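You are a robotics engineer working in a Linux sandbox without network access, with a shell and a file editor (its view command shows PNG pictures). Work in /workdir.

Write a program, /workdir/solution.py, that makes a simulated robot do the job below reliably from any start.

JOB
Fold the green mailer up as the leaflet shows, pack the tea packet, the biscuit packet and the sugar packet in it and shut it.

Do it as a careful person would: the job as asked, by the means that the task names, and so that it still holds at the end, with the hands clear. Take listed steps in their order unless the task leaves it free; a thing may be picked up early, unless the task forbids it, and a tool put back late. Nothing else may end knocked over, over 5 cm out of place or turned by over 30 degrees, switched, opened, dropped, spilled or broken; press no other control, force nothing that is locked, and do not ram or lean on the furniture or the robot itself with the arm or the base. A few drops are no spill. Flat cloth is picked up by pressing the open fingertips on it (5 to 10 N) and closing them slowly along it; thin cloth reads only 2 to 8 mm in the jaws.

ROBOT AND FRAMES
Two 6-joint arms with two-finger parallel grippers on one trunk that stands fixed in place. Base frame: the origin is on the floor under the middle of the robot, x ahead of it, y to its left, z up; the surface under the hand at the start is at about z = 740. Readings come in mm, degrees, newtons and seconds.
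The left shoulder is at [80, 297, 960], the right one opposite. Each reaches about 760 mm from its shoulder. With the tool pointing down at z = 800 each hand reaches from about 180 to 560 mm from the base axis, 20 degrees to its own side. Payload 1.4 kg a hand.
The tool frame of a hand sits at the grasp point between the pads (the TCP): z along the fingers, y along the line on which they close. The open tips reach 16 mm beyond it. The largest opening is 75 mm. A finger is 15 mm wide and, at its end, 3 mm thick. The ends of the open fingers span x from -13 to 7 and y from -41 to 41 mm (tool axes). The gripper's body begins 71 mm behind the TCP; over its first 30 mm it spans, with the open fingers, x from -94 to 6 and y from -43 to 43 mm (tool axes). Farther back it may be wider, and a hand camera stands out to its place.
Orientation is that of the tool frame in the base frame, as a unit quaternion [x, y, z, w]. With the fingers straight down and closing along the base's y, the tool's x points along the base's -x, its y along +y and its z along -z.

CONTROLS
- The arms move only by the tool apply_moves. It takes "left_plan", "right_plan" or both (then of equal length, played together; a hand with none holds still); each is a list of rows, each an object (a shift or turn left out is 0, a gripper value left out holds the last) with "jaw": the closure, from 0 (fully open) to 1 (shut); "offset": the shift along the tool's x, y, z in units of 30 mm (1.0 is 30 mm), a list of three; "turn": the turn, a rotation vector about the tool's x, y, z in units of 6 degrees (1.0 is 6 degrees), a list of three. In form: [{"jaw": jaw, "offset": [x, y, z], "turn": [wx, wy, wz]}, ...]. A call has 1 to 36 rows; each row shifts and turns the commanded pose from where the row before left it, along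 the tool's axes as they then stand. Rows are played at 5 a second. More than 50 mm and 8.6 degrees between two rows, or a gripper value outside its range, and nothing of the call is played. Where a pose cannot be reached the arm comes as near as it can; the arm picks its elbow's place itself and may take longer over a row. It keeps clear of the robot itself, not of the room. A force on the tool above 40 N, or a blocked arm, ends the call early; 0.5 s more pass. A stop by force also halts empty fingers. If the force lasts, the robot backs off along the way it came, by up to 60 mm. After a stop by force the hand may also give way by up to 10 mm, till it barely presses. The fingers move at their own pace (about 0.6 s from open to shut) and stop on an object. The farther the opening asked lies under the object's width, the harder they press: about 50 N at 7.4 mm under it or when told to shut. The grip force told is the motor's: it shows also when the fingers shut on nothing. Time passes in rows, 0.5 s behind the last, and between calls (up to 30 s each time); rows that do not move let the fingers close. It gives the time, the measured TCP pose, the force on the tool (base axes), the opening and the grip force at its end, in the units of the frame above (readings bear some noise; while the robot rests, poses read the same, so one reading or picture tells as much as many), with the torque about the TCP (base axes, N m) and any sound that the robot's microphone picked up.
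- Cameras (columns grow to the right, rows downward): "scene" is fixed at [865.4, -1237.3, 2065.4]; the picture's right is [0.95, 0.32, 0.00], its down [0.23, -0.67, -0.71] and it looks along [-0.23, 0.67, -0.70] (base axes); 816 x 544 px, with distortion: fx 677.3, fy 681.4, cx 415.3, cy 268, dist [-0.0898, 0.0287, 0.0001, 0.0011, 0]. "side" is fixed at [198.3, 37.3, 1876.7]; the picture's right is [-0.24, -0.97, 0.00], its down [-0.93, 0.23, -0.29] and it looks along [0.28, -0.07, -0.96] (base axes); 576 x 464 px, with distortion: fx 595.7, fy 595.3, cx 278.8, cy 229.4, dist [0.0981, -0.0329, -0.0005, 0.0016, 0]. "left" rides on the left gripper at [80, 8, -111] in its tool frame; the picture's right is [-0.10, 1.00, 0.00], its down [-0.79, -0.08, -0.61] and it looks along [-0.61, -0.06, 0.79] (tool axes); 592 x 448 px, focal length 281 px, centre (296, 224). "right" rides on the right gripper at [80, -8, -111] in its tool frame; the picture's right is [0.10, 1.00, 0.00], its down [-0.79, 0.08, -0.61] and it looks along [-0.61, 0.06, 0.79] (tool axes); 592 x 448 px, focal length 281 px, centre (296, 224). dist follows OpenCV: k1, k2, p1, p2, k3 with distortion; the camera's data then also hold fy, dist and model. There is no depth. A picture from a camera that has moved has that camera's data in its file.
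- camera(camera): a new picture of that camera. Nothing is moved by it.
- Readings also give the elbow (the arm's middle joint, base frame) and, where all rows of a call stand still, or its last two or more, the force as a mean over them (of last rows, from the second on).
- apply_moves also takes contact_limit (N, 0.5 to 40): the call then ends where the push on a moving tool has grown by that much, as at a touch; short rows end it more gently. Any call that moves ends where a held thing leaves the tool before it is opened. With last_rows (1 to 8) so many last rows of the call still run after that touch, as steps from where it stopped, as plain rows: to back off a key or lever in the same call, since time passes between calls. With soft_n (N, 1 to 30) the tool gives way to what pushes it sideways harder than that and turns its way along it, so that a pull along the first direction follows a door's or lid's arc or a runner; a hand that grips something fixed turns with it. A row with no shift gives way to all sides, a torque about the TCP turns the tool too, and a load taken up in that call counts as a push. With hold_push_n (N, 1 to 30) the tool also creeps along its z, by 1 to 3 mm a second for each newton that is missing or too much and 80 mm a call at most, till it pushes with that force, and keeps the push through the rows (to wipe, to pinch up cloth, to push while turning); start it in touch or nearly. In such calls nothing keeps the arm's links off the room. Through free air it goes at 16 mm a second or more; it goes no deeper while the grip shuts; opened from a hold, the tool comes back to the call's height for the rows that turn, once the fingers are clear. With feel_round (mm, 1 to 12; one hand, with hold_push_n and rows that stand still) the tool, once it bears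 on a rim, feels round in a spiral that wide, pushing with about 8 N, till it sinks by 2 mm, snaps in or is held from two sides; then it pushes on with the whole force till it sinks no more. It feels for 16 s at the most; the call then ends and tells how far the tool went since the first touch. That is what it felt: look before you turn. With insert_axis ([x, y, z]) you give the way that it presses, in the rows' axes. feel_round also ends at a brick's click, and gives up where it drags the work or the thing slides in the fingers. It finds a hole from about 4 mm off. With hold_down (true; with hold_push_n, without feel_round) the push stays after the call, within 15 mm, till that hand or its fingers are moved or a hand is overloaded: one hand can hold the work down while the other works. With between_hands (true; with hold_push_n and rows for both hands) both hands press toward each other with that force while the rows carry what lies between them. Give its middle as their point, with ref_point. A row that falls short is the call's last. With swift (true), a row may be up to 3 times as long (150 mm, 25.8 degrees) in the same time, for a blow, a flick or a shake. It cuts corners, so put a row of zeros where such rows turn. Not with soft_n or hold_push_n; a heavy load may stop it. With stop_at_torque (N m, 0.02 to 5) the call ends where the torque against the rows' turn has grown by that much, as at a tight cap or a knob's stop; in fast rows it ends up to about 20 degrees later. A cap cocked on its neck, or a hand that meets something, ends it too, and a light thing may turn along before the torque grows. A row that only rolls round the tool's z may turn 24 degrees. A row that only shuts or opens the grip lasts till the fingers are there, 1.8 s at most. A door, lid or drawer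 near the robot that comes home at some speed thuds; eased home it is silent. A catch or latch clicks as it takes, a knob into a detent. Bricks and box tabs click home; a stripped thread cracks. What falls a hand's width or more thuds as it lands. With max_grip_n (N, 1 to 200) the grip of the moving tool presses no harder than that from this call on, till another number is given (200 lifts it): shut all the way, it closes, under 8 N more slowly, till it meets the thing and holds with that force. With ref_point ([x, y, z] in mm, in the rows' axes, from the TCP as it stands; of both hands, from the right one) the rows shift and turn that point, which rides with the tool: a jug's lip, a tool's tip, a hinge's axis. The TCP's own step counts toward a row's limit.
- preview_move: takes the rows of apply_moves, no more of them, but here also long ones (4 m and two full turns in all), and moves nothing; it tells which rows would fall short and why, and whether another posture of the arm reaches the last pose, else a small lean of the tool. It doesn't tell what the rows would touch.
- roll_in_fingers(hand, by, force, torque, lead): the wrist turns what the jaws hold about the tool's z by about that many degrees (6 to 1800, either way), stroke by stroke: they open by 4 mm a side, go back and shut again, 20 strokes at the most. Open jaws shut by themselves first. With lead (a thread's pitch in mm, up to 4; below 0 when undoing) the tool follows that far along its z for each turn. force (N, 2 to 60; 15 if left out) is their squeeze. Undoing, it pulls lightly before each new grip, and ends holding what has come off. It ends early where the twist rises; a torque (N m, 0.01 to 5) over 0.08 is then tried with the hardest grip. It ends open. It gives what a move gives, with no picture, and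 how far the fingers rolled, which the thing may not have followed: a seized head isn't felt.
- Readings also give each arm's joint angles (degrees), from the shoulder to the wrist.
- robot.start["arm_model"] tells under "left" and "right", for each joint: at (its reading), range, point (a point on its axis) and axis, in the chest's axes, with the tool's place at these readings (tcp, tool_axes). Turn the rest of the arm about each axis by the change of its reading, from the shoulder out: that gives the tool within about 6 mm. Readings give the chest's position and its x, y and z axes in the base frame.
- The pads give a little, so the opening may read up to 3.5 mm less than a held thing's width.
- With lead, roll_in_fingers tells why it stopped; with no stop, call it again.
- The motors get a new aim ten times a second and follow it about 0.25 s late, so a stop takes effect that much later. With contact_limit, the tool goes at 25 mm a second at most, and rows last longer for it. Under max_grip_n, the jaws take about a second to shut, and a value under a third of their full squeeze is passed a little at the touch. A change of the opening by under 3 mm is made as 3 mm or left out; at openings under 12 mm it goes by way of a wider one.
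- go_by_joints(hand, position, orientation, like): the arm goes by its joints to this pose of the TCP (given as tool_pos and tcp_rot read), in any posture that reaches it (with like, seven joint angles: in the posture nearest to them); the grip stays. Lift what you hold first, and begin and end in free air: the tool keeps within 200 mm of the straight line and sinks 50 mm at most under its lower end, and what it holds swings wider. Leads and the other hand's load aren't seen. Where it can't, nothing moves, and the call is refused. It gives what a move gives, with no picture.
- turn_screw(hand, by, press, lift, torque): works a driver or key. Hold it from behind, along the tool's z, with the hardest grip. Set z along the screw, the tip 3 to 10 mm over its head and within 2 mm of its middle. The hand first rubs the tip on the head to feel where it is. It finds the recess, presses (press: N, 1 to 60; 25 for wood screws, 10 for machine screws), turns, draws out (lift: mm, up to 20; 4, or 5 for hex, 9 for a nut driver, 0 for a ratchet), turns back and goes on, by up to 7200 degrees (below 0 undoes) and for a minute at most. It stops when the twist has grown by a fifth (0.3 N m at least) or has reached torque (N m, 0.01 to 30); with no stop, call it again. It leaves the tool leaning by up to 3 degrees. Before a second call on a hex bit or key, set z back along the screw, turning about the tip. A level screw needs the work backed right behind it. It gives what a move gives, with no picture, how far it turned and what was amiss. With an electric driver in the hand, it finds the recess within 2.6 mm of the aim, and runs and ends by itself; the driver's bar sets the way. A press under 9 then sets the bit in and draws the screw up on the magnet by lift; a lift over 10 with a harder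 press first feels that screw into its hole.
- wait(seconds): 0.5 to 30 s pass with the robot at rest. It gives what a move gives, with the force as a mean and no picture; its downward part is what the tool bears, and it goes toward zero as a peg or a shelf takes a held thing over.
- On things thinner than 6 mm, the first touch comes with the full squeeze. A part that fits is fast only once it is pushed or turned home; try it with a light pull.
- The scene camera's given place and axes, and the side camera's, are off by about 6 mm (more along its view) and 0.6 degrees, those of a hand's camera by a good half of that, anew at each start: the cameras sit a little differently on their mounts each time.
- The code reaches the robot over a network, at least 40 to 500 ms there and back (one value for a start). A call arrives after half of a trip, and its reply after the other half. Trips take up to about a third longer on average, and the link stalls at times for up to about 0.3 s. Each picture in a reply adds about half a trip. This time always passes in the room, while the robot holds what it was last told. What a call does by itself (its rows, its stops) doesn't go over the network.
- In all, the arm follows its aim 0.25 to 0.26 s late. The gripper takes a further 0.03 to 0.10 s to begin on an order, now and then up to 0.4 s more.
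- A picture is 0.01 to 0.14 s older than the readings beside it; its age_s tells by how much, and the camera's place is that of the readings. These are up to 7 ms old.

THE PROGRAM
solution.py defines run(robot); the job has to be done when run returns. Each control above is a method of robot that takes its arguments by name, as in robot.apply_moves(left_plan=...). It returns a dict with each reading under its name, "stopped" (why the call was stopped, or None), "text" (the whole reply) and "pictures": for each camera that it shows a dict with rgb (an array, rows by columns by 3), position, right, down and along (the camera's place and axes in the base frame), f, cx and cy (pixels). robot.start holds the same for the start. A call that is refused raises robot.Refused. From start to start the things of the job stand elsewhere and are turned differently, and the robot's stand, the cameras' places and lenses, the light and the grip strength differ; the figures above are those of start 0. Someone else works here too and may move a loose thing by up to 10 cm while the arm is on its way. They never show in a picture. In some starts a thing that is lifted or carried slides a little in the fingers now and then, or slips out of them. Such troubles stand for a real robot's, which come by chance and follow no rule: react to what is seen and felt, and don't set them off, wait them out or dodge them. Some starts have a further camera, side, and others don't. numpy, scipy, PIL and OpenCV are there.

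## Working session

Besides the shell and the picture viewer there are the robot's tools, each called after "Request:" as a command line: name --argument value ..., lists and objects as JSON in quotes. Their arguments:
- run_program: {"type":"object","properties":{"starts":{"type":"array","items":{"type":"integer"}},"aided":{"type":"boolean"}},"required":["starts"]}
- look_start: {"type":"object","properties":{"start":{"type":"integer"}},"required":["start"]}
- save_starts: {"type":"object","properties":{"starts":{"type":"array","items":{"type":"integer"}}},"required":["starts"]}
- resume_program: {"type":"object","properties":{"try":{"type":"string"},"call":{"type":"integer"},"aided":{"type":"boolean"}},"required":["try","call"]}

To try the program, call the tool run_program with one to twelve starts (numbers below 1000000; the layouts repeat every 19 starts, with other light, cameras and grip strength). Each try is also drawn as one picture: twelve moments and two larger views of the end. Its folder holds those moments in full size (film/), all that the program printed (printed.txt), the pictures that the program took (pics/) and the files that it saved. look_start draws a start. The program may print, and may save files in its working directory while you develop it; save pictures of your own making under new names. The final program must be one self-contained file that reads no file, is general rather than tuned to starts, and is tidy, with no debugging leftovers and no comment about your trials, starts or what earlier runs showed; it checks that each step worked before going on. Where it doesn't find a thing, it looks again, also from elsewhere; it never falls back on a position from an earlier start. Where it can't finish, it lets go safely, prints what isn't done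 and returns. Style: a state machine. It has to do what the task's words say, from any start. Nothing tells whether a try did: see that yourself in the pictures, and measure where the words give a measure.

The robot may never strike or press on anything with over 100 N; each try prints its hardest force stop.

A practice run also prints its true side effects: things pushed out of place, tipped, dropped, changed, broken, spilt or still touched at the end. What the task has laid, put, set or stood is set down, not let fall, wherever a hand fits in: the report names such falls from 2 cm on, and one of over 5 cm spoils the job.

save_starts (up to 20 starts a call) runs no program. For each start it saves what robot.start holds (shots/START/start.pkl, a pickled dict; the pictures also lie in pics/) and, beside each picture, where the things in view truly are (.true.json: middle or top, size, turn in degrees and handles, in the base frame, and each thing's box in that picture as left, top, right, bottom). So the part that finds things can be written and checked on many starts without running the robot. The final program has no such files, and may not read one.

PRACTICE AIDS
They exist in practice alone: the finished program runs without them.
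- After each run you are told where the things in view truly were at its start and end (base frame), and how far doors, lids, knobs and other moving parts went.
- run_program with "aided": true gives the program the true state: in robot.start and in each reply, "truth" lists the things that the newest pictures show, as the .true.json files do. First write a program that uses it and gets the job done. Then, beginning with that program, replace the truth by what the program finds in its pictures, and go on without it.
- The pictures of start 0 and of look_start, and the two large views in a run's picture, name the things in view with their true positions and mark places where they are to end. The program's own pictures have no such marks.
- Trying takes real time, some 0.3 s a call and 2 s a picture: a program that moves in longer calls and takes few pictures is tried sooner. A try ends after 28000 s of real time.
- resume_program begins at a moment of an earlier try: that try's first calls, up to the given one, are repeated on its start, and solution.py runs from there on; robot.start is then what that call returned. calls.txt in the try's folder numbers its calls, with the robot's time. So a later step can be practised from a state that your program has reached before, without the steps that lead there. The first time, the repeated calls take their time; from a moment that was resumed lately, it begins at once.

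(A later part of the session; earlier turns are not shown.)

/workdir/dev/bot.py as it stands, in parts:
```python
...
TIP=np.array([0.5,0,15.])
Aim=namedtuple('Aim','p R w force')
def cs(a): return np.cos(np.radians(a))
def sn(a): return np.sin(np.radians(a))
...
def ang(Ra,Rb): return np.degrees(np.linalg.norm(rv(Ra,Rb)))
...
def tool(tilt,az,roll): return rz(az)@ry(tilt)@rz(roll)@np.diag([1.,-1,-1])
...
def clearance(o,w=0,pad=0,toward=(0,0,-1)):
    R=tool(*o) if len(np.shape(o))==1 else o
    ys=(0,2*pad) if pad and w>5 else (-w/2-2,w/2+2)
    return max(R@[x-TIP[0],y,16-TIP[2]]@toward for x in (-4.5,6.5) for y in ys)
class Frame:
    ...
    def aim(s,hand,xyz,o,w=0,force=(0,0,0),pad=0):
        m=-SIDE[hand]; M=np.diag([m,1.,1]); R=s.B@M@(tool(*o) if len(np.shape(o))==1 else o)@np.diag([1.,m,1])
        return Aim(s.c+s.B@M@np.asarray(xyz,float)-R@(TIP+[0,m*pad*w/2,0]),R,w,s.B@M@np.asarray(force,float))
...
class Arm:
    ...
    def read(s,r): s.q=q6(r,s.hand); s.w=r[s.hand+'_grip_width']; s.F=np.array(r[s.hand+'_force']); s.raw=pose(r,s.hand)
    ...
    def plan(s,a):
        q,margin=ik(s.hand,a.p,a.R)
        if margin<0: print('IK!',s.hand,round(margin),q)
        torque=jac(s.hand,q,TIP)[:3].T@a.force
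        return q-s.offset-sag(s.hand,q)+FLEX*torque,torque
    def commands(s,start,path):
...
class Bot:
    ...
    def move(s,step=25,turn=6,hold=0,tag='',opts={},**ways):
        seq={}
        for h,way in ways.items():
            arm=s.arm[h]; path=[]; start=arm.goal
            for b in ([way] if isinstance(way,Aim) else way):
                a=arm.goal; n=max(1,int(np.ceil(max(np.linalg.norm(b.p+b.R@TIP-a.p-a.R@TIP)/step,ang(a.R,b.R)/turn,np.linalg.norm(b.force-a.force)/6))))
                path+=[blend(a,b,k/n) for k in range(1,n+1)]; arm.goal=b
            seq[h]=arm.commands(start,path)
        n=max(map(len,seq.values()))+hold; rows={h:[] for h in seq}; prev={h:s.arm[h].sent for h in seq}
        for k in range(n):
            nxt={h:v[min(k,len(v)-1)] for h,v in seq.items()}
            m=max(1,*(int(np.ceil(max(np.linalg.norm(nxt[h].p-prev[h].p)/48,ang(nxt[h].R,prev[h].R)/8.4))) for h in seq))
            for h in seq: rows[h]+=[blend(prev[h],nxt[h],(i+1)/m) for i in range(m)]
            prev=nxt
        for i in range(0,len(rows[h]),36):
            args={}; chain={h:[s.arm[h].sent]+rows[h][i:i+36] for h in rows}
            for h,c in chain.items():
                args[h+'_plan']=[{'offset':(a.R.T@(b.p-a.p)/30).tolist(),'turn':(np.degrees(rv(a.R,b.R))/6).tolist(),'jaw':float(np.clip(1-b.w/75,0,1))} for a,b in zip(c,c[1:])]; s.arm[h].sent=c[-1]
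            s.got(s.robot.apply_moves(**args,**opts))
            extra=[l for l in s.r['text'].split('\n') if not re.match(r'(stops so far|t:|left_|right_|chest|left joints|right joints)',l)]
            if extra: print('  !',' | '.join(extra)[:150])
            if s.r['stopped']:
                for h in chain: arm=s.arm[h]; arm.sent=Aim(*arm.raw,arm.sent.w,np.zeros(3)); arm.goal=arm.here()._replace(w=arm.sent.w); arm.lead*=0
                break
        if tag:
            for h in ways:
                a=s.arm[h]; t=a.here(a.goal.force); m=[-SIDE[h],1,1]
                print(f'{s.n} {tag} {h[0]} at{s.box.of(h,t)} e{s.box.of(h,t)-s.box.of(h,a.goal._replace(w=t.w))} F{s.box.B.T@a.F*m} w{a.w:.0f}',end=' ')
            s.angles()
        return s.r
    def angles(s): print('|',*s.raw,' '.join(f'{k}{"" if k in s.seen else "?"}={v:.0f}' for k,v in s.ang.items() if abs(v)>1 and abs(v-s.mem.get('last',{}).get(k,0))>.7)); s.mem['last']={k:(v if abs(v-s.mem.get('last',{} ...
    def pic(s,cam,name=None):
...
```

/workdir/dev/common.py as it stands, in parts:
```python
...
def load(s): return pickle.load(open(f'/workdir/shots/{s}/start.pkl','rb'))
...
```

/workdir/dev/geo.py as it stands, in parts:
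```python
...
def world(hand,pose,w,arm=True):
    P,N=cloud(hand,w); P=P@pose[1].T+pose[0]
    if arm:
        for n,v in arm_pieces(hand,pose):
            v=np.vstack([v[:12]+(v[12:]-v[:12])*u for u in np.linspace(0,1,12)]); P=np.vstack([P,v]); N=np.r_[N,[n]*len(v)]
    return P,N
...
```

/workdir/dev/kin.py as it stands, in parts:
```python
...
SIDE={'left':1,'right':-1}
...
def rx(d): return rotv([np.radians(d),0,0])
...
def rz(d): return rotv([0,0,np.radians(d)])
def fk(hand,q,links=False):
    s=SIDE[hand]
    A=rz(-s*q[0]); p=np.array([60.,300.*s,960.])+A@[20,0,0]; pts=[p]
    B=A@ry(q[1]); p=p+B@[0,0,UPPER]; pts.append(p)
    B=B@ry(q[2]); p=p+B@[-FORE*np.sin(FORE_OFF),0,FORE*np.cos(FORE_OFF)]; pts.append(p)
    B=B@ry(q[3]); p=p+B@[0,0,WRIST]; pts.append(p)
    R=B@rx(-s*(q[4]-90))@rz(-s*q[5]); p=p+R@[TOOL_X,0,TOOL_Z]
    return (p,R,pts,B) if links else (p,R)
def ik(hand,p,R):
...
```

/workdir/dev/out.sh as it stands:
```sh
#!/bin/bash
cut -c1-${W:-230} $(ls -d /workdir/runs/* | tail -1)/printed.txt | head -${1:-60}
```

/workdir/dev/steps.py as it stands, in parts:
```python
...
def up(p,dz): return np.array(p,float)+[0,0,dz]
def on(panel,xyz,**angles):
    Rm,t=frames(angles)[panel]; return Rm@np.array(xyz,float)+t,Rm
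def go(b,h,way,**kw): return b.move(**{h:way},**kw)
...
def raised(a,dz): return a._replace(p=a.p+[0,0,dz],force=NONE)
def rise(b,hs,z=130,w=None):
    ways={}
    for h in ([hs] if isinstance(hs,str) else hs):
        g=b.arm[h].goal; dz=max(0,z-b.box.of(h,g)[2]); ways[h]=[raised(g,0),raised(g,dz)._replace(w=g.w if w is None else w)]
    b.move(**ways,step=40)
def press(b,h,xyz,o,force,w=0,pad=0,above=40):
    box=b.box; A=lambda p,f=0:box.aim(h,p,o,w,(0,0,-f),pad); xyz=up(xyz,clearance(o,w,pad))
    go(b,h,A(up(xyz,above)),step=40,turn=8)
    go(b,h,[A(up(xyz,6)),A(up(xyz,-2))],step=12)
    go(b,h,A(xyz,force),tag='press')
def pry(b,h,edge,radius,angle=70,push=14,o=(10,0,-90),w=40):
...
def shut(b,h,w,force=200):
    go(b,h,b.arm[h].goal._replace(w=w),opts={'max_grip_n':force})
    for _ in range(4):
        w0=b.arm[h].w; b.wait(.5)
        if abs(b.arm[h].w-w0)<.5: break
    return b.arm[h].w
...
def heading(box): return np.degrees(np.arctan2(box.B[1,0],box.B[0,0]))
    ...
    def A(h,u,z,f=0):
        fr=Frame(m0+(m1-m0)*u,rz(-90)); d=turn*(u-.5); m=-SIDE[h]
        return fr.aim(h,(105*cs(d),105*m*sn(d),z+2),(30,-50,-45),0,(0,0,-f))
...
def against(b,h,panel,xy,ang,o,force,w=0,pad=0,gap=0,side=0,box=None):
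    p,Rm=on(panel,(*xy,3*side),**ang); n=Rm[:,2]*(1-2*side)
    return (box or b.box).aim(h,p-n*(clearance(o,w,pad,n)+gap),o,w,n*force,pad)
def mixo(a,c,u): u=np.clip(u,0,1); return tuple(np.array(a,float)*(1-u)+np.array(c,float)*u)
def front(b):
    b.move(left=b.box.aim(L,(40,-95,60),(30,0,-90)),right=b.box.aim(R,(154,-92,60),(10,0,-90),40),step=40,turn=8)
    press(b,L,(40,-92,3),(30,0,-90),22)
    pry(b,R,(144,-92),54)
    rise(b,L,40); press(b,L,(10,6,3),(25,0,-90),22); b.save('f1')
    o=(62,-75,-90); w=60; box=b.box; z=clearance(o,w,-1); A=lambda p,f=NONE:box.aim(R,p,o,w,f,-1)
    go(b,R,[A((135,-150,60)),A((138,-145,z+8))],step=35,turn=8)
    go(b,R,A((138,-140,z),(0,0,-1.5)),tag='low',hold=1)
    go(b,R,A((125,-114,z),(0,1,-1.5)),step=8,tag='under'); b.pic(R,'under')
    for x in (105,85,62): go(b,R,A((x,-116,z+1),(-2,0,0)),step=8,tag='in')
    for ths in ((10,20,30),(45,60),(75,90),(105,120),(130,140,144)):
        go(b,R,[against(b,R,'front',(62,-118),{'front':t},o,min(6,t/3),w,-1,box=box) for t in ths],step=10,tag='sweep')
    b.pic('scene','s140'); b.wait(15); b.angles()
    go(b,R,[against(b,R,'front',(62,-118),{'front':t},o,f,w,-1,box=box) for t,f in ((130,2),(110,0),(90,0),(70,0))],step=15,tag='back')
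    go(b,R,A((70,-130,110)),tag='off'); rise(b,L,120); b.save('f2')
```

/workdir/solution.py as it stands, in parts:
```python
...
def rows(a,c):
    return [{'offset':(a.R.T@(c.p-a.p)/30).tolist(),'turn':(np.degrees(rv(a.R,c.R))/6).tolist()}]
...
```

Request:
run_program --starts '[12]' --aided true

```text
start 12: the program ran to its end; ended at 48 s after 118 calls; force stops 0; side effects: none; picture: runs/027_start12/film.png
truly, at the start (base frame, mm): green mailer middle [408.0, 50.0, 741.0], turned -90.0 degrees; tea packet middle [303.0, 476.0, 748.0], turned 45.0 degrees; green mailer inside top [412.0, 50.0, 743.0], turned -90.0 degrees; biscuit packet middle [433.0, 354.0, 748.0], turned -27.0 degrees; sugar packet middle [297.0, -202.0, 748.0], turned -116.0 degrees; green mailer right front ear middle [314.0, -67.0, 741.0], turned to -0.0 degrees (shut 90.0, open 0.0); green mailer front wall middle [313.0, 49.0, 741.0], turned to -0.0 degrees (shut 90.0, open 0.0); green mailer right outer wall middle [408.0, -80.0, 741.0], turned to -0.0 degrees (shut 90.0, open 0.0); green mailer left inner wall middle [407.0, 259.0, 741.0], turned to 0.0 degrees (shut 90.0, open 0.0); green mailer right wall top middle [408.0, -120.0, 741.0], turned to 0.0 degrees (shut 90.0, open 0.0); green mailer left wall top middle [407.0, 220.0, 741.0], turned to 0.0 degrees (shut 90.0, open 0.0); green mailer left front ear middle [313.0, 166.0, 741.0], turned to -0.0 degrees (shut 90.0, open 0.0); green mailer right inner wall middle [408.0, -159.0, 741.0], turned to 0.0 degrees (shut 90.0, open 0.0); green mailer left outer wall middle [407.0, 180.0, 741.0], turned to -0.0 degrees (shut 90.0, open 0.0); green mailer right back ear middle [502.0, -66.0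, 741.0], turned to 0.0 degrees (shut 90.0, open 0.0); green mailer back wall middle [503.0, 50.0, 741.0], turned to -0.0 degrees (shut 90.0, open 0.0)
truly, at the end (base frame, mm): green mailer middle [408.0, 50.0, 741.0], turned -90.0 degrees; tea packet middle [303.0, 476.0, 748.0], turned 45.0 degrees; green mailer inside top [412.0, 50.0, 743.0], turned -90.0 degrees; biscuit packet middle [433.0, 354.0, 748.0], turned -27.0 degrees; sugar packet middle [297.0, -202.0, 748.0], turned -116.0 degrees; green mailer left front ear middle [313.0, 166.0, 741.0], turned to -0.0 degrees (shut 90.0, open 0.0); green mailer left wall top middle [407.0, 220.0, 741.0], turned to 0.0 degrees (shut 90.0, open 0.0); green mailer left outer wall middle [407.0, 180.0, 741.0], turned to -0.0 degrees (shut 90.0, open 0.0); green mailer left inner wall middle [407.0, 259.0, 741.0], turned to 0.0 degrees (shut 90.0, open 0.0); green mailer front wall middle [313.0, 49.0, 741.0], turned to -0.0 degrees (shut 90.0, open 0.0); green mailer right inner wall middle [408.0, -159.0, 741.0], turned to 0.0 degrees (shut 90.0, open 0.0); green mailer right wall top middle [408.0, -120.0, 741.0], turned to 0.0 degrees (shut 90.0, open 0.0); green mailer left back ear middle [502.0, 166.0, 741.0], turned to 0.0 degrees (shut 90.0, open 0.0); green mailer right outer wall middle [408.0, -80.0, 741.0], turned to -0.0 degrees (shut 90.0, open 0.0); green mailer back wall middle [503.0, 50.0, 741.0], turned to -0.0 degrees (shut 90.0, open 0.0); green mailer right front ear middle [314.0, -67.0, 741.0], turned to -0.0 degrees (shut 90.0, open 0.0)
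truly, parts that move: green mailer right front ear turns from 90 (shut) to 0 (open) degrees: -0 at the start, -0 to -0 on the way, -0 at the end; green mailer front wall turns from 90 (shut) to 0 (open) degrees: -0 at the start, -0 to -0 on the way, -0 at the end; green mailer right outer wall turns from 90 (shut) to 0 (open) degrees: -0 at the start, -0 to -0 on the way, -0 at the end; green mailer left inner wall turns from 90 (shut) to 0 (open) degrees: 0 at the start, 0 to 0 on the way, 0 at the end; green mailer right wall top turns from 90 (shut) to 0 (open) degrees: 0 at the start, 0 to 0 on the way, 0 at the end; green mailer left wall top turns from 90 (shut) to 0 (open) degrees: 0 at the start, 0 to 0 on the way, 0 at the end; green mailer left front ear turns from 90 (shut) to 0 (open) degrees: -0 at the start, -0 to -0 on the way, -0 at the end; green mailer right inner wall turns from 90 (shut) to 0 (open) degrees: 0 at the start, 0 to 0 on the way, 0 at the end
; no clear posture reaches the last pose from here; it does with the tool turned by [0.0, 13.0, -8.0] degrees about the base axes)
left 200 20 (0, 0, -90) [176.6 200.  760. ] cam [ 81.6 187.  871.6] 21.591925210129347
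left 100 -20 (30, 0, -90) [264.1 100.  720. ] cam [153.9 154.4 840.3] 35.357438848485515
  never left hand would fall short: row 2 (row 2: the arm would meet the other arm; short by 96.0 mm and 0.0 degrees; no clear posture reaches the last pose from here)
left 100 -60 (0, 0, -90) [264.1 100.  680. ] cam [153.9  87.  811.4] 52.27323557095488
right 100 20 (55, -45, -90) [ 320.9 -100.   760. ] j4 [ 154.  -228.   893.1] 8.842407849040853
right 100 20 (45, -70, -90) [ 303.4 -100.   760. ] j5 [ 137.  -209.5  859.6] 5.738438181993331
right 100 -10 (50, -50, -90) [ 316.6 -100.   730. ] j4 [ 147.  -221.4  879.6] 7.282925355888793
left 200 0 (0, 0, 0) [226.9 200.  740. ] j5 [166.3 184.8 897. ] 27.6855330564089
(0, 0, -90) (0, 0, -90) [ 88.6 400.  150. ] (np.float64(49.5), 'j4', 'j4') (np.float64(23.6), 'f-3', 'f+2') (np.float64(50.7), 'j4', 'j4')
(0, 0, 0) (0, 0, 0) [170.9 400.  150. ] (np.float64(36.7), 'body', 'body') (np.float64(36.7), 'body', 'body') (np.float64(37.2), 'body', 'body')
(25, 0, 0) (10, 0, -90) [-12.3 400.  150. ] (np.float64(0.2), 'f+2', 'f+2') (np.float64(0.1), 'f+2', 'f+2') (np.float64(0.3), 'f+2', 'f+2')
(25, 0, -90) (10, -90, 0) [ -4.4 400.  150. ] (np.float64(0.5), 'body', 'body') (np.float64(0.2), 'f-1', 'f+2') (np.float64(0.7), 'body', 'body')
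  never left hand would fall short: row 2 (row 2: joint 4 at its end (1 is at the shoulder); short by 29.0 mm and 0.0 degrees; no clear posture reaches the last pose from here; it does with the tool turned by
13 into l at[ 146.7 -206.9   41.4] e[-3.3  1.1  1.4] F[ 0.1  2.7 -1. ] w0 | [408.0, 50.0, 741.0] -90.0 0 
280.9, 1223.0]
right_tool_pos: [397.2, -247.5, 908.0]
right_tcp_rot: [0.008, 1.0, 0.014, -0.002]
right_force: [-3.6, 0.0, -0.3]
right_mean force: [-3.83, 0.05, -0.9]
right_torque: [0.02, 0.0, 0.0]
right_grip_width: 0.0
right_grasp_force: 44.1
right_joint angles: [7.0, 26.3, 0.0, 88.5, 65.1, 88.3, 7.9]
right_elbow: [196.0, -282.9, 1197.1]
left joints allow a turn about the tool's z of: [90.0, -80.0]
chest position: [0.0, -0.0, 960.2]
chest axes: [[1.0, 0.0, 0.0], [0.0, 1.0, 0.0], [0.0, 0.0, 1.0]]
[197.8 195.6 796.7] [197.1 193.6 797.1]
14 out l at[ 151.3 -108.5   40. ] e[ 1.3 -0.5  0. ] F[-0.2 -3.5  1.3] w0 | [408.0, 50.0, 741.0] -90.0 0 
[297.  200.6 794.6] [298.2 203.9 792.7]
```

```bash
cd /workdir; W=400 dev/out.sh 8
```

```text
left hand would fall short: row 1 (row 1: the arm would meet the robot's body; short by 7.0 mm and 1.0 degrees; no clear posture reaches the last pose from here; it does with the tool turned by [0.0, 13.0, -8.0] degrees about the base axes)
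left 200 20 (0, 0, -90) [176.6 200.  760. ] cam [ 81.6 187.  871.6] 21.591925210129347
left 100 -20 (30, 0, -90) [264.1 100.  720. ] cam [153.9 154.4 840.3] 35.357438848485515
  never left hand would fall short: row 2 (row 2: the arm would meet the other arm; short by 96.0 mm and 0.0 degrees; no clear posture reaches the last pose from here)
left 100 -60 (0, 0, -90) [264.1 100.  680. ] cam [153.9  87.  811.4] 52.27323557095488
right 100 20 (55, -45, -90) [ 320.9 -100.   760. ] j4 [ 154.  -228.   893.1] 8.842407849040853
right 100 20 (45, -70, -90) [ 303.4 -100.   760. ] j5 [ 137.  -209.5  859.6] 5.738438181993331
right 100 -10 (50, -50, -90) [ 316.6 -100.   730. ] j4 [ 147.  -221.4  879.6] 7.282925355888793
```

```bash
cd /workdir; python3 - <<'EOF'
s=open('dev/bot.py').read()
s=s.replace("        for i in range(0,len(rows[h]),36):","        if s.check(rows,paths,tag): return s.r\n        for i in range(0,len(rows[h]),36):")
s=s.replace("        seq={}\n","        seq={}; paths={}\n").replace("            seq[h]=arm.commands(start,path)","            seq[h]=arm.commands(start,path); paths[h]=path")
s=s.replace("    def angles(s):","    def check(s,rows,paths,tag): return False\n    def angles(s):")
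s=s.replace("        if margin<0: print('IK!',s.hand,round(margin),q)\n","        if margin<0 and not DRY: print('IK!',s.hand,round(margin),q)\n").replace("Aim=namedtuple","DRY=[]\nAim=namedtuple")
open('dev/bot.py','w').write(s)
EOF
cat > dev/dry.py <<'EOF'
import sys,io,contextlib,pickle
from bot import *
import bot,geo
bot.DRY.append(1)
def coarse(h,a):
    P,N=geo.world(h,(a.p,a.R),round(a.w/15)*15); return P[::5],N[::5]
class Dry(Bot):
    def __init__(s,x,y,yaw,verbose=False):
        class Rb: start=pickle.load(open('/workdir/shots/12/start.pkl','rb'))
        Bot.__init__(s,Rb); s.box=Frame([x,y,740],rz(yaw)); s.raw=''; s.verbose=verbose; s.log=[]; s.r={'stopped':None}; s.snaps=[]
    def save(s,n): pass
    def pic(s,*a): pass
    def wait(s,t=0): pass
    def angles(s): pass
    def check(s,rows,paths,tag):
        res=dict(joint=99,board=99,leaf=99,hands=99,dp=0); n=len(next(iter(rows.values())))
        for k in sorted(set(list(range(0,n,3))+[n-1])):
            cur={h:rows[h][k] if h in rows else s.arm[h].sent for h in SIDE}; W={h:coarse(h,cur[h]) for h in SIDE}
            for h in rows:
                P=W[h][0]; res['joint']=min(res['joint'],ik(h,cur[h].p,cur[h].R)[1])
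                res['board']=min(res['board'],np.maximum(P[:,0]-153,P[:,2]-872).min()); res['leaf']=min(res['leaf'],np.maximum(np.maximum(600+(P[:,2]-740).clip(0)*.25-P[:,0],P[:,1]+130),P[:,2]-1010).min())
            res['hands']=min(res['hands'],geo.cKDTree(W['left'][0]).query(W['right'][0],distance_upper_bound=99)[0].min())
        for h in rows:
            a=s.arm[h]; a.sent=rows[h][-1]; a.q=a.plan(a.goal)[0]; a.w=a.goal.w; a.raw=fk(h,a.q); res['dp']=max(res['dp'],np.linalg.norm(a.sent.p-a.raw[0]))
            res['joint']=min([res['joint']]+[ik(h,p.p,p.R)[1] for p in paths[h]])
        s.log.append((tag or sys._getframe(2).f_code.co_name+':'+str(sys._getframe(2).f_lineno),res)); s.snaps.append((tag,{h:s.arm[h].goal for h in SIDE}))
        return True
    def worst(s,start=1):
        out=''
        for k in ('joint','board','leaf','hands','dp'):
            i=start+int(np.argmin([r[k]*(-1 if k=='dp' else 1) for _,r in s.log[start:]])); out+=f'{k} {s.log[i][1][k]:.0f}@{i}{s.log[i][0]}  '
        return out
def quiet(f,*a,**k):
    with contextlib.redirect_stdout(io.StringIO()): return f(*a,**k)
EOF
python3 - <<'EOF'
s=open('/workdir/dev/steps.py').read()
old=s[s.index("def front(b):"):]
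new='''def world(b,h,tilt,az,roll):
    m=-SIDE[h]; return rz(-m*(heading(b.box)+90))@tool(tilt,az,roll)
def front(b,az=-70):
    hold=world(b,L,20,-20,-20)
    b.move(left=b.box.aim(L,(55,-92,60),hold),right=b.box.aim(R,(154,-92,60),(10,0,-90),40),step=40,turn=8)
    press(b,L,(55,-92,3),hold,22)
    pry(b,R,(144,-92),54)
    rise(b,L,40); press(b,L,(10,10,3),hold,20); b.save('f1')
    o=(62,az,-90); w=60; box=b.box; z=clearance(o,w,-1); A=lambda p,f=NONE:box.aim(R,p,o,w,f,-1)
    go(b,R,[A((140,-140,60)),A((140,-138,z+8))],step=35,turn=8)
    go(b,R,A((140,-134,z),(0,0,-1.5)),tag='low',hold=1)
    go(b,R,A((125,-112,z),(0,1,-1.5)),step=8,tag='under'); b.pic(R,'under')
    for x in (105,85,62): go(b,R,A((x,-116,z+1),(-2,0,0)),step=8,tag='in')
    for ths in ((10,20,30),(45,60),(75,90),(105,120),(130,140,144)):
        go(b,R,[against(b,R,'front',(62,-118),{'front':t},o,min(6,t/3),w,-1,box=box) for t in ths],step=10,tag='sweep')
    b.pic('scene','s140'); b.wait(15); b.angles()
    go(b,R,[against(b,R,'front',(62,-118),{'front':t},o,f,w,-1,box=box) for t,f in ((130,2),(110,0),(90,0),(70,0))],step=15,tag='back')
    go(b,R,A((70,-110,110)),tag='off'); rise(b,L,120); b.save('f2')
def wall_aim(box,h,x,angle,r=52,w=30,force=NONE,lift=0,tilt=0,lean=None):
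    p,Rm=on('front',(x,-59-r,1.5),front=angle)
    return box.aim(h,up(p,lift),rx(90-(angle if lean is None else lean))@tool(tilt,0,0),w,force)
def back(b):
    box=b.box; th=b.ang.get('front',82); o1=(50,10,-90); o2=(60,40,-115); A=lambda p,o=o1,f=NONE:box.aim(L,p,o,0,f); z=clearance(o1)
    b.move(right=wall_aim(box,R,40,th,r=110),left=A((175,190,60)),step=40,turn=8)
    b.move(right=wall_aim(box,R,40,th),left=A((170,190,z+4)),step=15,hold=1,tag='at'); shut(b,R,-5)
    go(b,R,[wall_aim(box,R,40,th-d,w=-5) for d in (5,10,15)],tag='tip',hold=1); b.pic(L,'tip')
    go(b,L,[A((110,182,z+3)),A((66,175,z+8))],step=15,tag='in')
    go(b,R,wall_aim(box,R,40,th-5,w=-5),tag='untip'); shut(b,R,30); go(b,R,wall_aim(box,R,40,th,r=110),tag='free')
    box=b.box
    press(b,R,(30,15,3),world(b,R,25,-50,20),14,above=90); b.save('b1')
    S=lambda t,f:against(b,L,'lid',(64,175-t/7),{'back':t,'lid':f*1.5},mixo(o1,o2,t/60),f,box=box)
    for ts in ((15,30),(45,60),(75,90)): go(b,L,[S(t,3.5) for t in ts],step=15,tag='sweep')
    go(b,L,[S(t,f) for t,f in ((80,1),(60,0),(45,0))],tag='ease')
    rise(b,R,90); press(b,R,(145,20,3),(50,-60,-90),12,above=90); b.save('b2')
    for ts in ((60,75,90),(105,120),(130,140,144)): go(b,L,[S(t,min(4,(t-50)/10)) for t in ts],step=15,tag='sweep')
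    b.pic('scene','b140'); b.wait(15); b.angles()
    go(b,L,[S(t,f) for t,f in ((130,1),(110,0),(90,0),(70,0))],tag='ease')
    go(b,L,A((190,130,130),o2),tag='off'); go(b,R,raised(b.arm[R].goal,0)); go(b,R,box.aim(R,(190,0,110),(50,-60,-90))); b.save('b3')
'''
open('/workdir/dev/steps.py','w').write(s.replace(old,new))
EOF
cat > tmp/t.py <<'EOF'
import sys; sys.path.insert(0,'/workdir/dev')
from dry import *
from steps import *
for x,y,yaw in ((425,30,-55),(430,30,-45),(420,0,-45),(420,20,-35)):
    b=Dry(x,y,yaw); quiet(front,b); print(x,y,yaw,b.worst()); n=len(b.log); quiet(back,b); print('     back',b.worst(n))
EOF
time python3 tmp/t.py
```

```text
425 30 -55 joint 17@20in  board 37@3press  leaf 82@5go:9  hands 32@9pry  dp 94@14press  
     back joint 0@52off  board 68@29back:100  leaf 20@46go:9  hands 74@43ease  dp 91@39press  
430 30 -45 joint 15@10off  board 45@3press  leaf 50@5go:9  hands 26@8pry:29  dp 94@14press  
     back joint 18@52off  board 90@50sweep  leaf -16@53go:9  hands 65@43ease  dp 93@39press  
420 0 -45 joint 20@10off  board 37@3press  leaf 61@5go:9  hands 30@8pry:29  dp 98@14press  
     back joint 22@32tip  board 80@50sweep  leaf -7@53go:9  hands 61@43ease  dp 88@39press  
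420 20 -35 joint 3@4go:9  board 39@10off  leaf 39@4go:9  hands 16@8pry:29  dp 97@3press  
     back joint -18@54go:9  board 61@50sweep  leaf -30@46go:9  hands 52@43ease  dp 91@39press  
real	0m6.056s
user	0m6.092s
sys	0m0.123s
```

```bash
cd /workdir; ls; ls dev runs; cat dev/bot.py
```

```text
dev
pics
runs
shots
solution.py
start0
tmp
dev:
__pycache__
avg.py
bot.py
calfit.py
calfit2.py
common.py
dry.py
geo.py
herr.py
kin.py
lib.py
m.py
model.py
mont.py
out.sh
plan.py
steps.py

runs:
002_start0
003_start12
004_start12
005_start12
006_start9
007_start12
008_start12
009_start12
010_start12
011_start12
012_start12
013_start12
014_start12
015_start12
016_start12
017_start12
017_start31
018_start12
019_start12
020_start12
021_start12
022_start12
023_start12
024_start12
025_start12
026_start12
027_start12
import numpy as np, pickle, re, glob
from collections import namedtuple
from kin import *
np.set_printoptions(precision=1,suppress=True,linewidth=200)
GIVE=np.degrees(1/np.array([80,80,80,20,17,10.]))
FLEX=np.array([0,0,.05,.5,.3,.8])
STICK=np.array([[0.35,1.4,0.95,0.95,0.95,0.65],[0.35,1.15,0.7,0.95,0.95,0.65]])
SLOW=np.array([0,0,0,.6,.1,.3])
TIP=np.array([0.5,0,15.])
DRY=[]
Aim=namedtuple('Aim','p R w force')
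def cs(a): return np.cos(np.radians(a))
def sn(a): return np.sin(np.radians(a))
def rv(Ra,Rb): return Rot.from_matrix(Ra.T@Rb).as_rotvec()
def ang(Ra,Rb): return np.degrees(np.linalg.norm(rv(Ra,Rb)))
def blend(a,b,u):
    R=a.R@rotv(rv(a.R,b.R)*u)
    return Aim((1-u)*(a.p+a.R@TIP)+u*(b.p+b.R@TIP)-R@TIP,R,a.w+(b.w-a.w)*u,a.force+(b.force-a.force)*u)
def tool(tilt,az,roll): return rz(az)@ry(tilt)@rz(roll)@np.diag([1.,-1,-1])
def sag(hand,q):
    p,R,pts,B=fk(hand,q,True); axes=[np.array([0,0,-SIDE[hand]]),B[:,1],B[:,1],B[:,1],-SIDE[hand]*B[:,0],-SIDE[hand]*R[:,2]]
    com=p+R@[-30,0,-110]; piv=[pts[0],pts[0],pts[1],pts[2],pts[3],pts[3]]
    return FLEX*np.array([np.cross(com-o,[0,0,-.0098])@a for o,a in zip(piv,axes)])
def clearance(o,w=0,pad=0,toward=(0,0,-1)):
    R=tool(*o) if len(np.shape(o))==1 else o
    ys=(0,2*pad) if pad and w>5 else (-w/2-2,w/2+2)
    return max(R@[x-TIP[0],y,16-TIP[2]]@toward for x in (-4.5,6.5) for y in ys)
class Frame:
    def __init__(s,c,B): s.c,s.B=np.array(c,float),B
    def aim(s,hand,xyz,o,w=0,force=(0,0,0),pad=0):
        m=-SIDE[hand]; M=np.diag([m,1.,1]); R=s.B@M@(tool(*o) if len(np.shape(o))==1 else o)@np.diag([1.,m,1])
        return Aim(s.c+s.B@M@np.asarray(xyz,float)-R@(TIP+[0,m*pad*w/2,0]),R,w,s.B@M@np.asarray(force,float))
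    def of(s,hand,a,pad=0):
        m=-SIDE[hand]; return s.B.T@(a.p+a.R@(TIP+[0,m*pad*a.w/2,0])-s.c)*[m,1,1]
class Arm:
    def __init__(s,hand,r):
        s.hand=hand; s.offset=np.zeros(6); s.lead=np.zeros(6); s.read(r)
        s.sent=Aim(*pose(r,hand),r[hand+'_grip_width'],np.zeros(3)); s.goal=s.here()
    def read(s,r): s.q=q6(r,s.hand); s.w=r[s.hand+'_grip_width']; s.F=np.array(r[s.hand+'_force']); s.raw=pose(r,s.hand)
    def here(s,force=np.zeros(3)):
        q=s.q+s.offset+sag(s.hand,s.q)-FLEX*(jac(s.hand,s.q,TIP)[:3].T@force)
        return Aim(*fk(s.hand,q),s.w,np.array(force,float))
    def plan(s,a):
        q,margin=ik(s.hand,a.p,a.R)
        if margin<0 and not DRY: print('IK!',s.hand,round(margin),q)
        torque=jac(s.hand,q,TIP)[:3].T@a.force
        return q-s.offset-sag(s.hand,q)+FLEX*torque,torque
    def commands(s,start,path):
        out=[]; last,load=s.plan(start)
        if not start.force.any(): last=s.q
        for k,a in enumerate(path):
            q,torque=s.plan(a); change=q-last+.1*GIVE*(torque-load)
            moves=np.abs(change)>.08; s.lead=np.where(moves,np.sign(change),s.lead)
            extra=s.lead*np.where(s.lead<0,*STICK)
            rows=[np.where(moves,last,q)+GIVE*load]*(k==0)+[q+GIVE*torque+SLOW*(q-last)]+[q+GIVE*torque]*(k==len(path)-1)
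            out+=[Aim(*fk(s.hand,np.clip(x+extra,LO+.5,HI-.5)),a.w,a.force) for x in rows]
            last=np.where(moves,q,last); load=np.where(moves,torque,load)
        return out
class Bot:
    def __init__(s,robot,state=None):
        s.robot=robot; s.r=robot.start; s.truth=robot.start.get('truth'); s.n=0; s.mem={}; s.quiet=False; s.ang={}
        s.arm={h:Arm(h,s.r) for h in SIDE}
        s.arm['left'].offset=np.array([.72,-.2,-.2,-.35,1.7,-.25]); s.arm['right'].offset=np.array([.25,.8,-.7,.7,1.55,-.7])
        for a in s.arm.values(): a.goal=a.here()
        if state: s.__dict__.update(pickle.load(open(glob.glob(f'/workdir/runs/{state[0]}*/state_{state[1]}.pkl')[0],'rb')))
        s.take(s.truth)
    def save(s,name):
        pickle.dump(dict(arm=s.arm,n=s.n,mem=s.mem,ang=s.ang,box=s.box,raw=s.raw),open(f'state_{name}.pkl','wb')); print('SAVED',name,'call',s.n)
    def take(s,truth):
        s.seen=[]
        for t in truth or []:
            if t['name']=='green mailer': s.box=Frame([*t['centre'][:2],740],rz(t['yaw'])); s.raw=(t['centre'],t['yaw'],t['tilt'])
            elif 'packet' in t['name'] and 'size' in t and 'centre' in t: s.mem[t['name'].split()[0]]=(np.array(t['centre']),t['yaw'],t['size'])
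            elif 'now' in t:
                w=t['name'].split()[2:]; side={'left':'L','right':'R'}.get(w[0],''); w=' '.join(w[1:] if side else w)
                n={'front wall':'front','back wall':'back','lid':'lid','front ear':'fear','back ear':'bear','outer wall':'outer','inner wall':'inner','wall top':'top','lid wing':'wing'}.get(w,'tuck')+side
                s.ang[n]=t['now']; s.seen.append(n)
    def got(s,r):
        s.r=r; s.n+=1; s.take(r.get('truth'))
        for a in s.arm.values(): a.read(r)
    def move(s,step=25,turn=6,hold=0,tag='',opts={},**ways):
        seq={}; paths={}
        for h,way in ways.items():
            arm=s.arm[h]; path=[]; start=arm.goal
            for b in ([way] if isinstance(way,Aim) else way):
                a=arm.goal; n=max(1,int(np.ceil(max(np.linalg.norm(b.p+b.R@TIP-a.p-a.R@TIP)/step,ang(a.R,b.R)/turn,np.linalg.norm(b.force-a.force)/6))))
                path+=[blend(a,b,k/n) for k in range(1,n+1)]; arm.goal=b
            seq[h]=arm.commands(start,path); paths[h]=path
        n=max(map(len,seq.values()))+hold; rows={h:[] for h in seq}; prev={h:s.arm[h].sent for h in seq}
        for k in range(n):
            nxt={h:v[min(k,len(v)-1)] for h,v in seq.items()}
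            m=max(1,*(int(np.ceil(max(np.linalg.norm(nxt[h].p-prev[h].p)/48,ang(nxt[h].R,prev[h].R)/8.4))) for h in seq))
            for h in seq: rows[h]+=[blend(prev[h],nxt[h],(i+1)/m) for i in range(m)]
            prev=nxt
        if s.check(rows,paths,tag): return s.r
        for i in range(0,len(rows[h]),36):
            args={}; chain={h:[s.arm[h].sent]+rows[h][i:i+36] for h in rows}
            for h,c in chain.items():
                args[h+'_plan']=[{'offset':(a.R.T@(b.p-a.p)/30).tolist(),'turn':(np.degrees(rv(a.R,b.R))/6).tolist(),'jaw':float(np.clip(1-b.w/75,0,1))} for a,b in zip(c,c[1:])]; s.arm[h].sent=c[-1]
            s.got(s.robot.apply_moves(**args,**opts))
            extra=[l for l in s.r['text'].split('\n') if not re.match(r'(stops so far|t:|left_|right_|chest|left joints|right joints)',l)]
            if extra: print('  !',' | '.join(extra)[:150])
            if s.r['stopped']:
                for h in chain: arm=s.arm[h]; arm.sent=Aim(*arm.raw,arm.sent.w,np.zeros(3)); arm.goal=arm.here()._replace(w=arm.sent.w); arm.lead*=0
                break
        if tag:
            for h in ways:
                a=s.arm[h]; t=a.here(a.goal.force); m=[-SIDE[h],1,1]
                print(f'{s.n} {tag} {h[0]} at{s.box.of(h,t)} e{s.box.of(h,t)-s.box.of(h,a.goal._replace(w=t.w))} F{s.box.B.T@a.F*m} w{a.w:.0f}',end=' ')
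            s.angles()
        return s.r
    def check(s,rows,paths,tag): return False
    def angles(s): print('|',*s.raw,' '.join(f'{k}{"" if k in s.seen else "?"}={v:.0f}' for k,v in s.ang.items() if abs(v)>1 and abs(v-s.mem.get('last',{}).get(k,0))>.7)); s.mem['last']={k:(v if abs(v-s.mem.get('last',{}).get(k,0))>.7 else s.mem.get('last',{}).get(k,0)) for k,v in s.ang.items()}
    def pic(s,cam,name=None):
        r=s.robot.camera(camera=cam); s.n+=1; s.take(r.get('truth')); p=r['pictures'][cam]
        if name: pickle.dump(dict(pic=p,r={k:v for k,v in s.r.items() if k!='pictures'},ang=s.ang,seen=s.seen,raw=s.raw,force={h:a.goal.force for h,a in s.arm.items()}),open(f'{name}.pkl','wb'))
        return p
    def wait(s,t=0.5): s.got(s.robot.wait(seconds=t))
```

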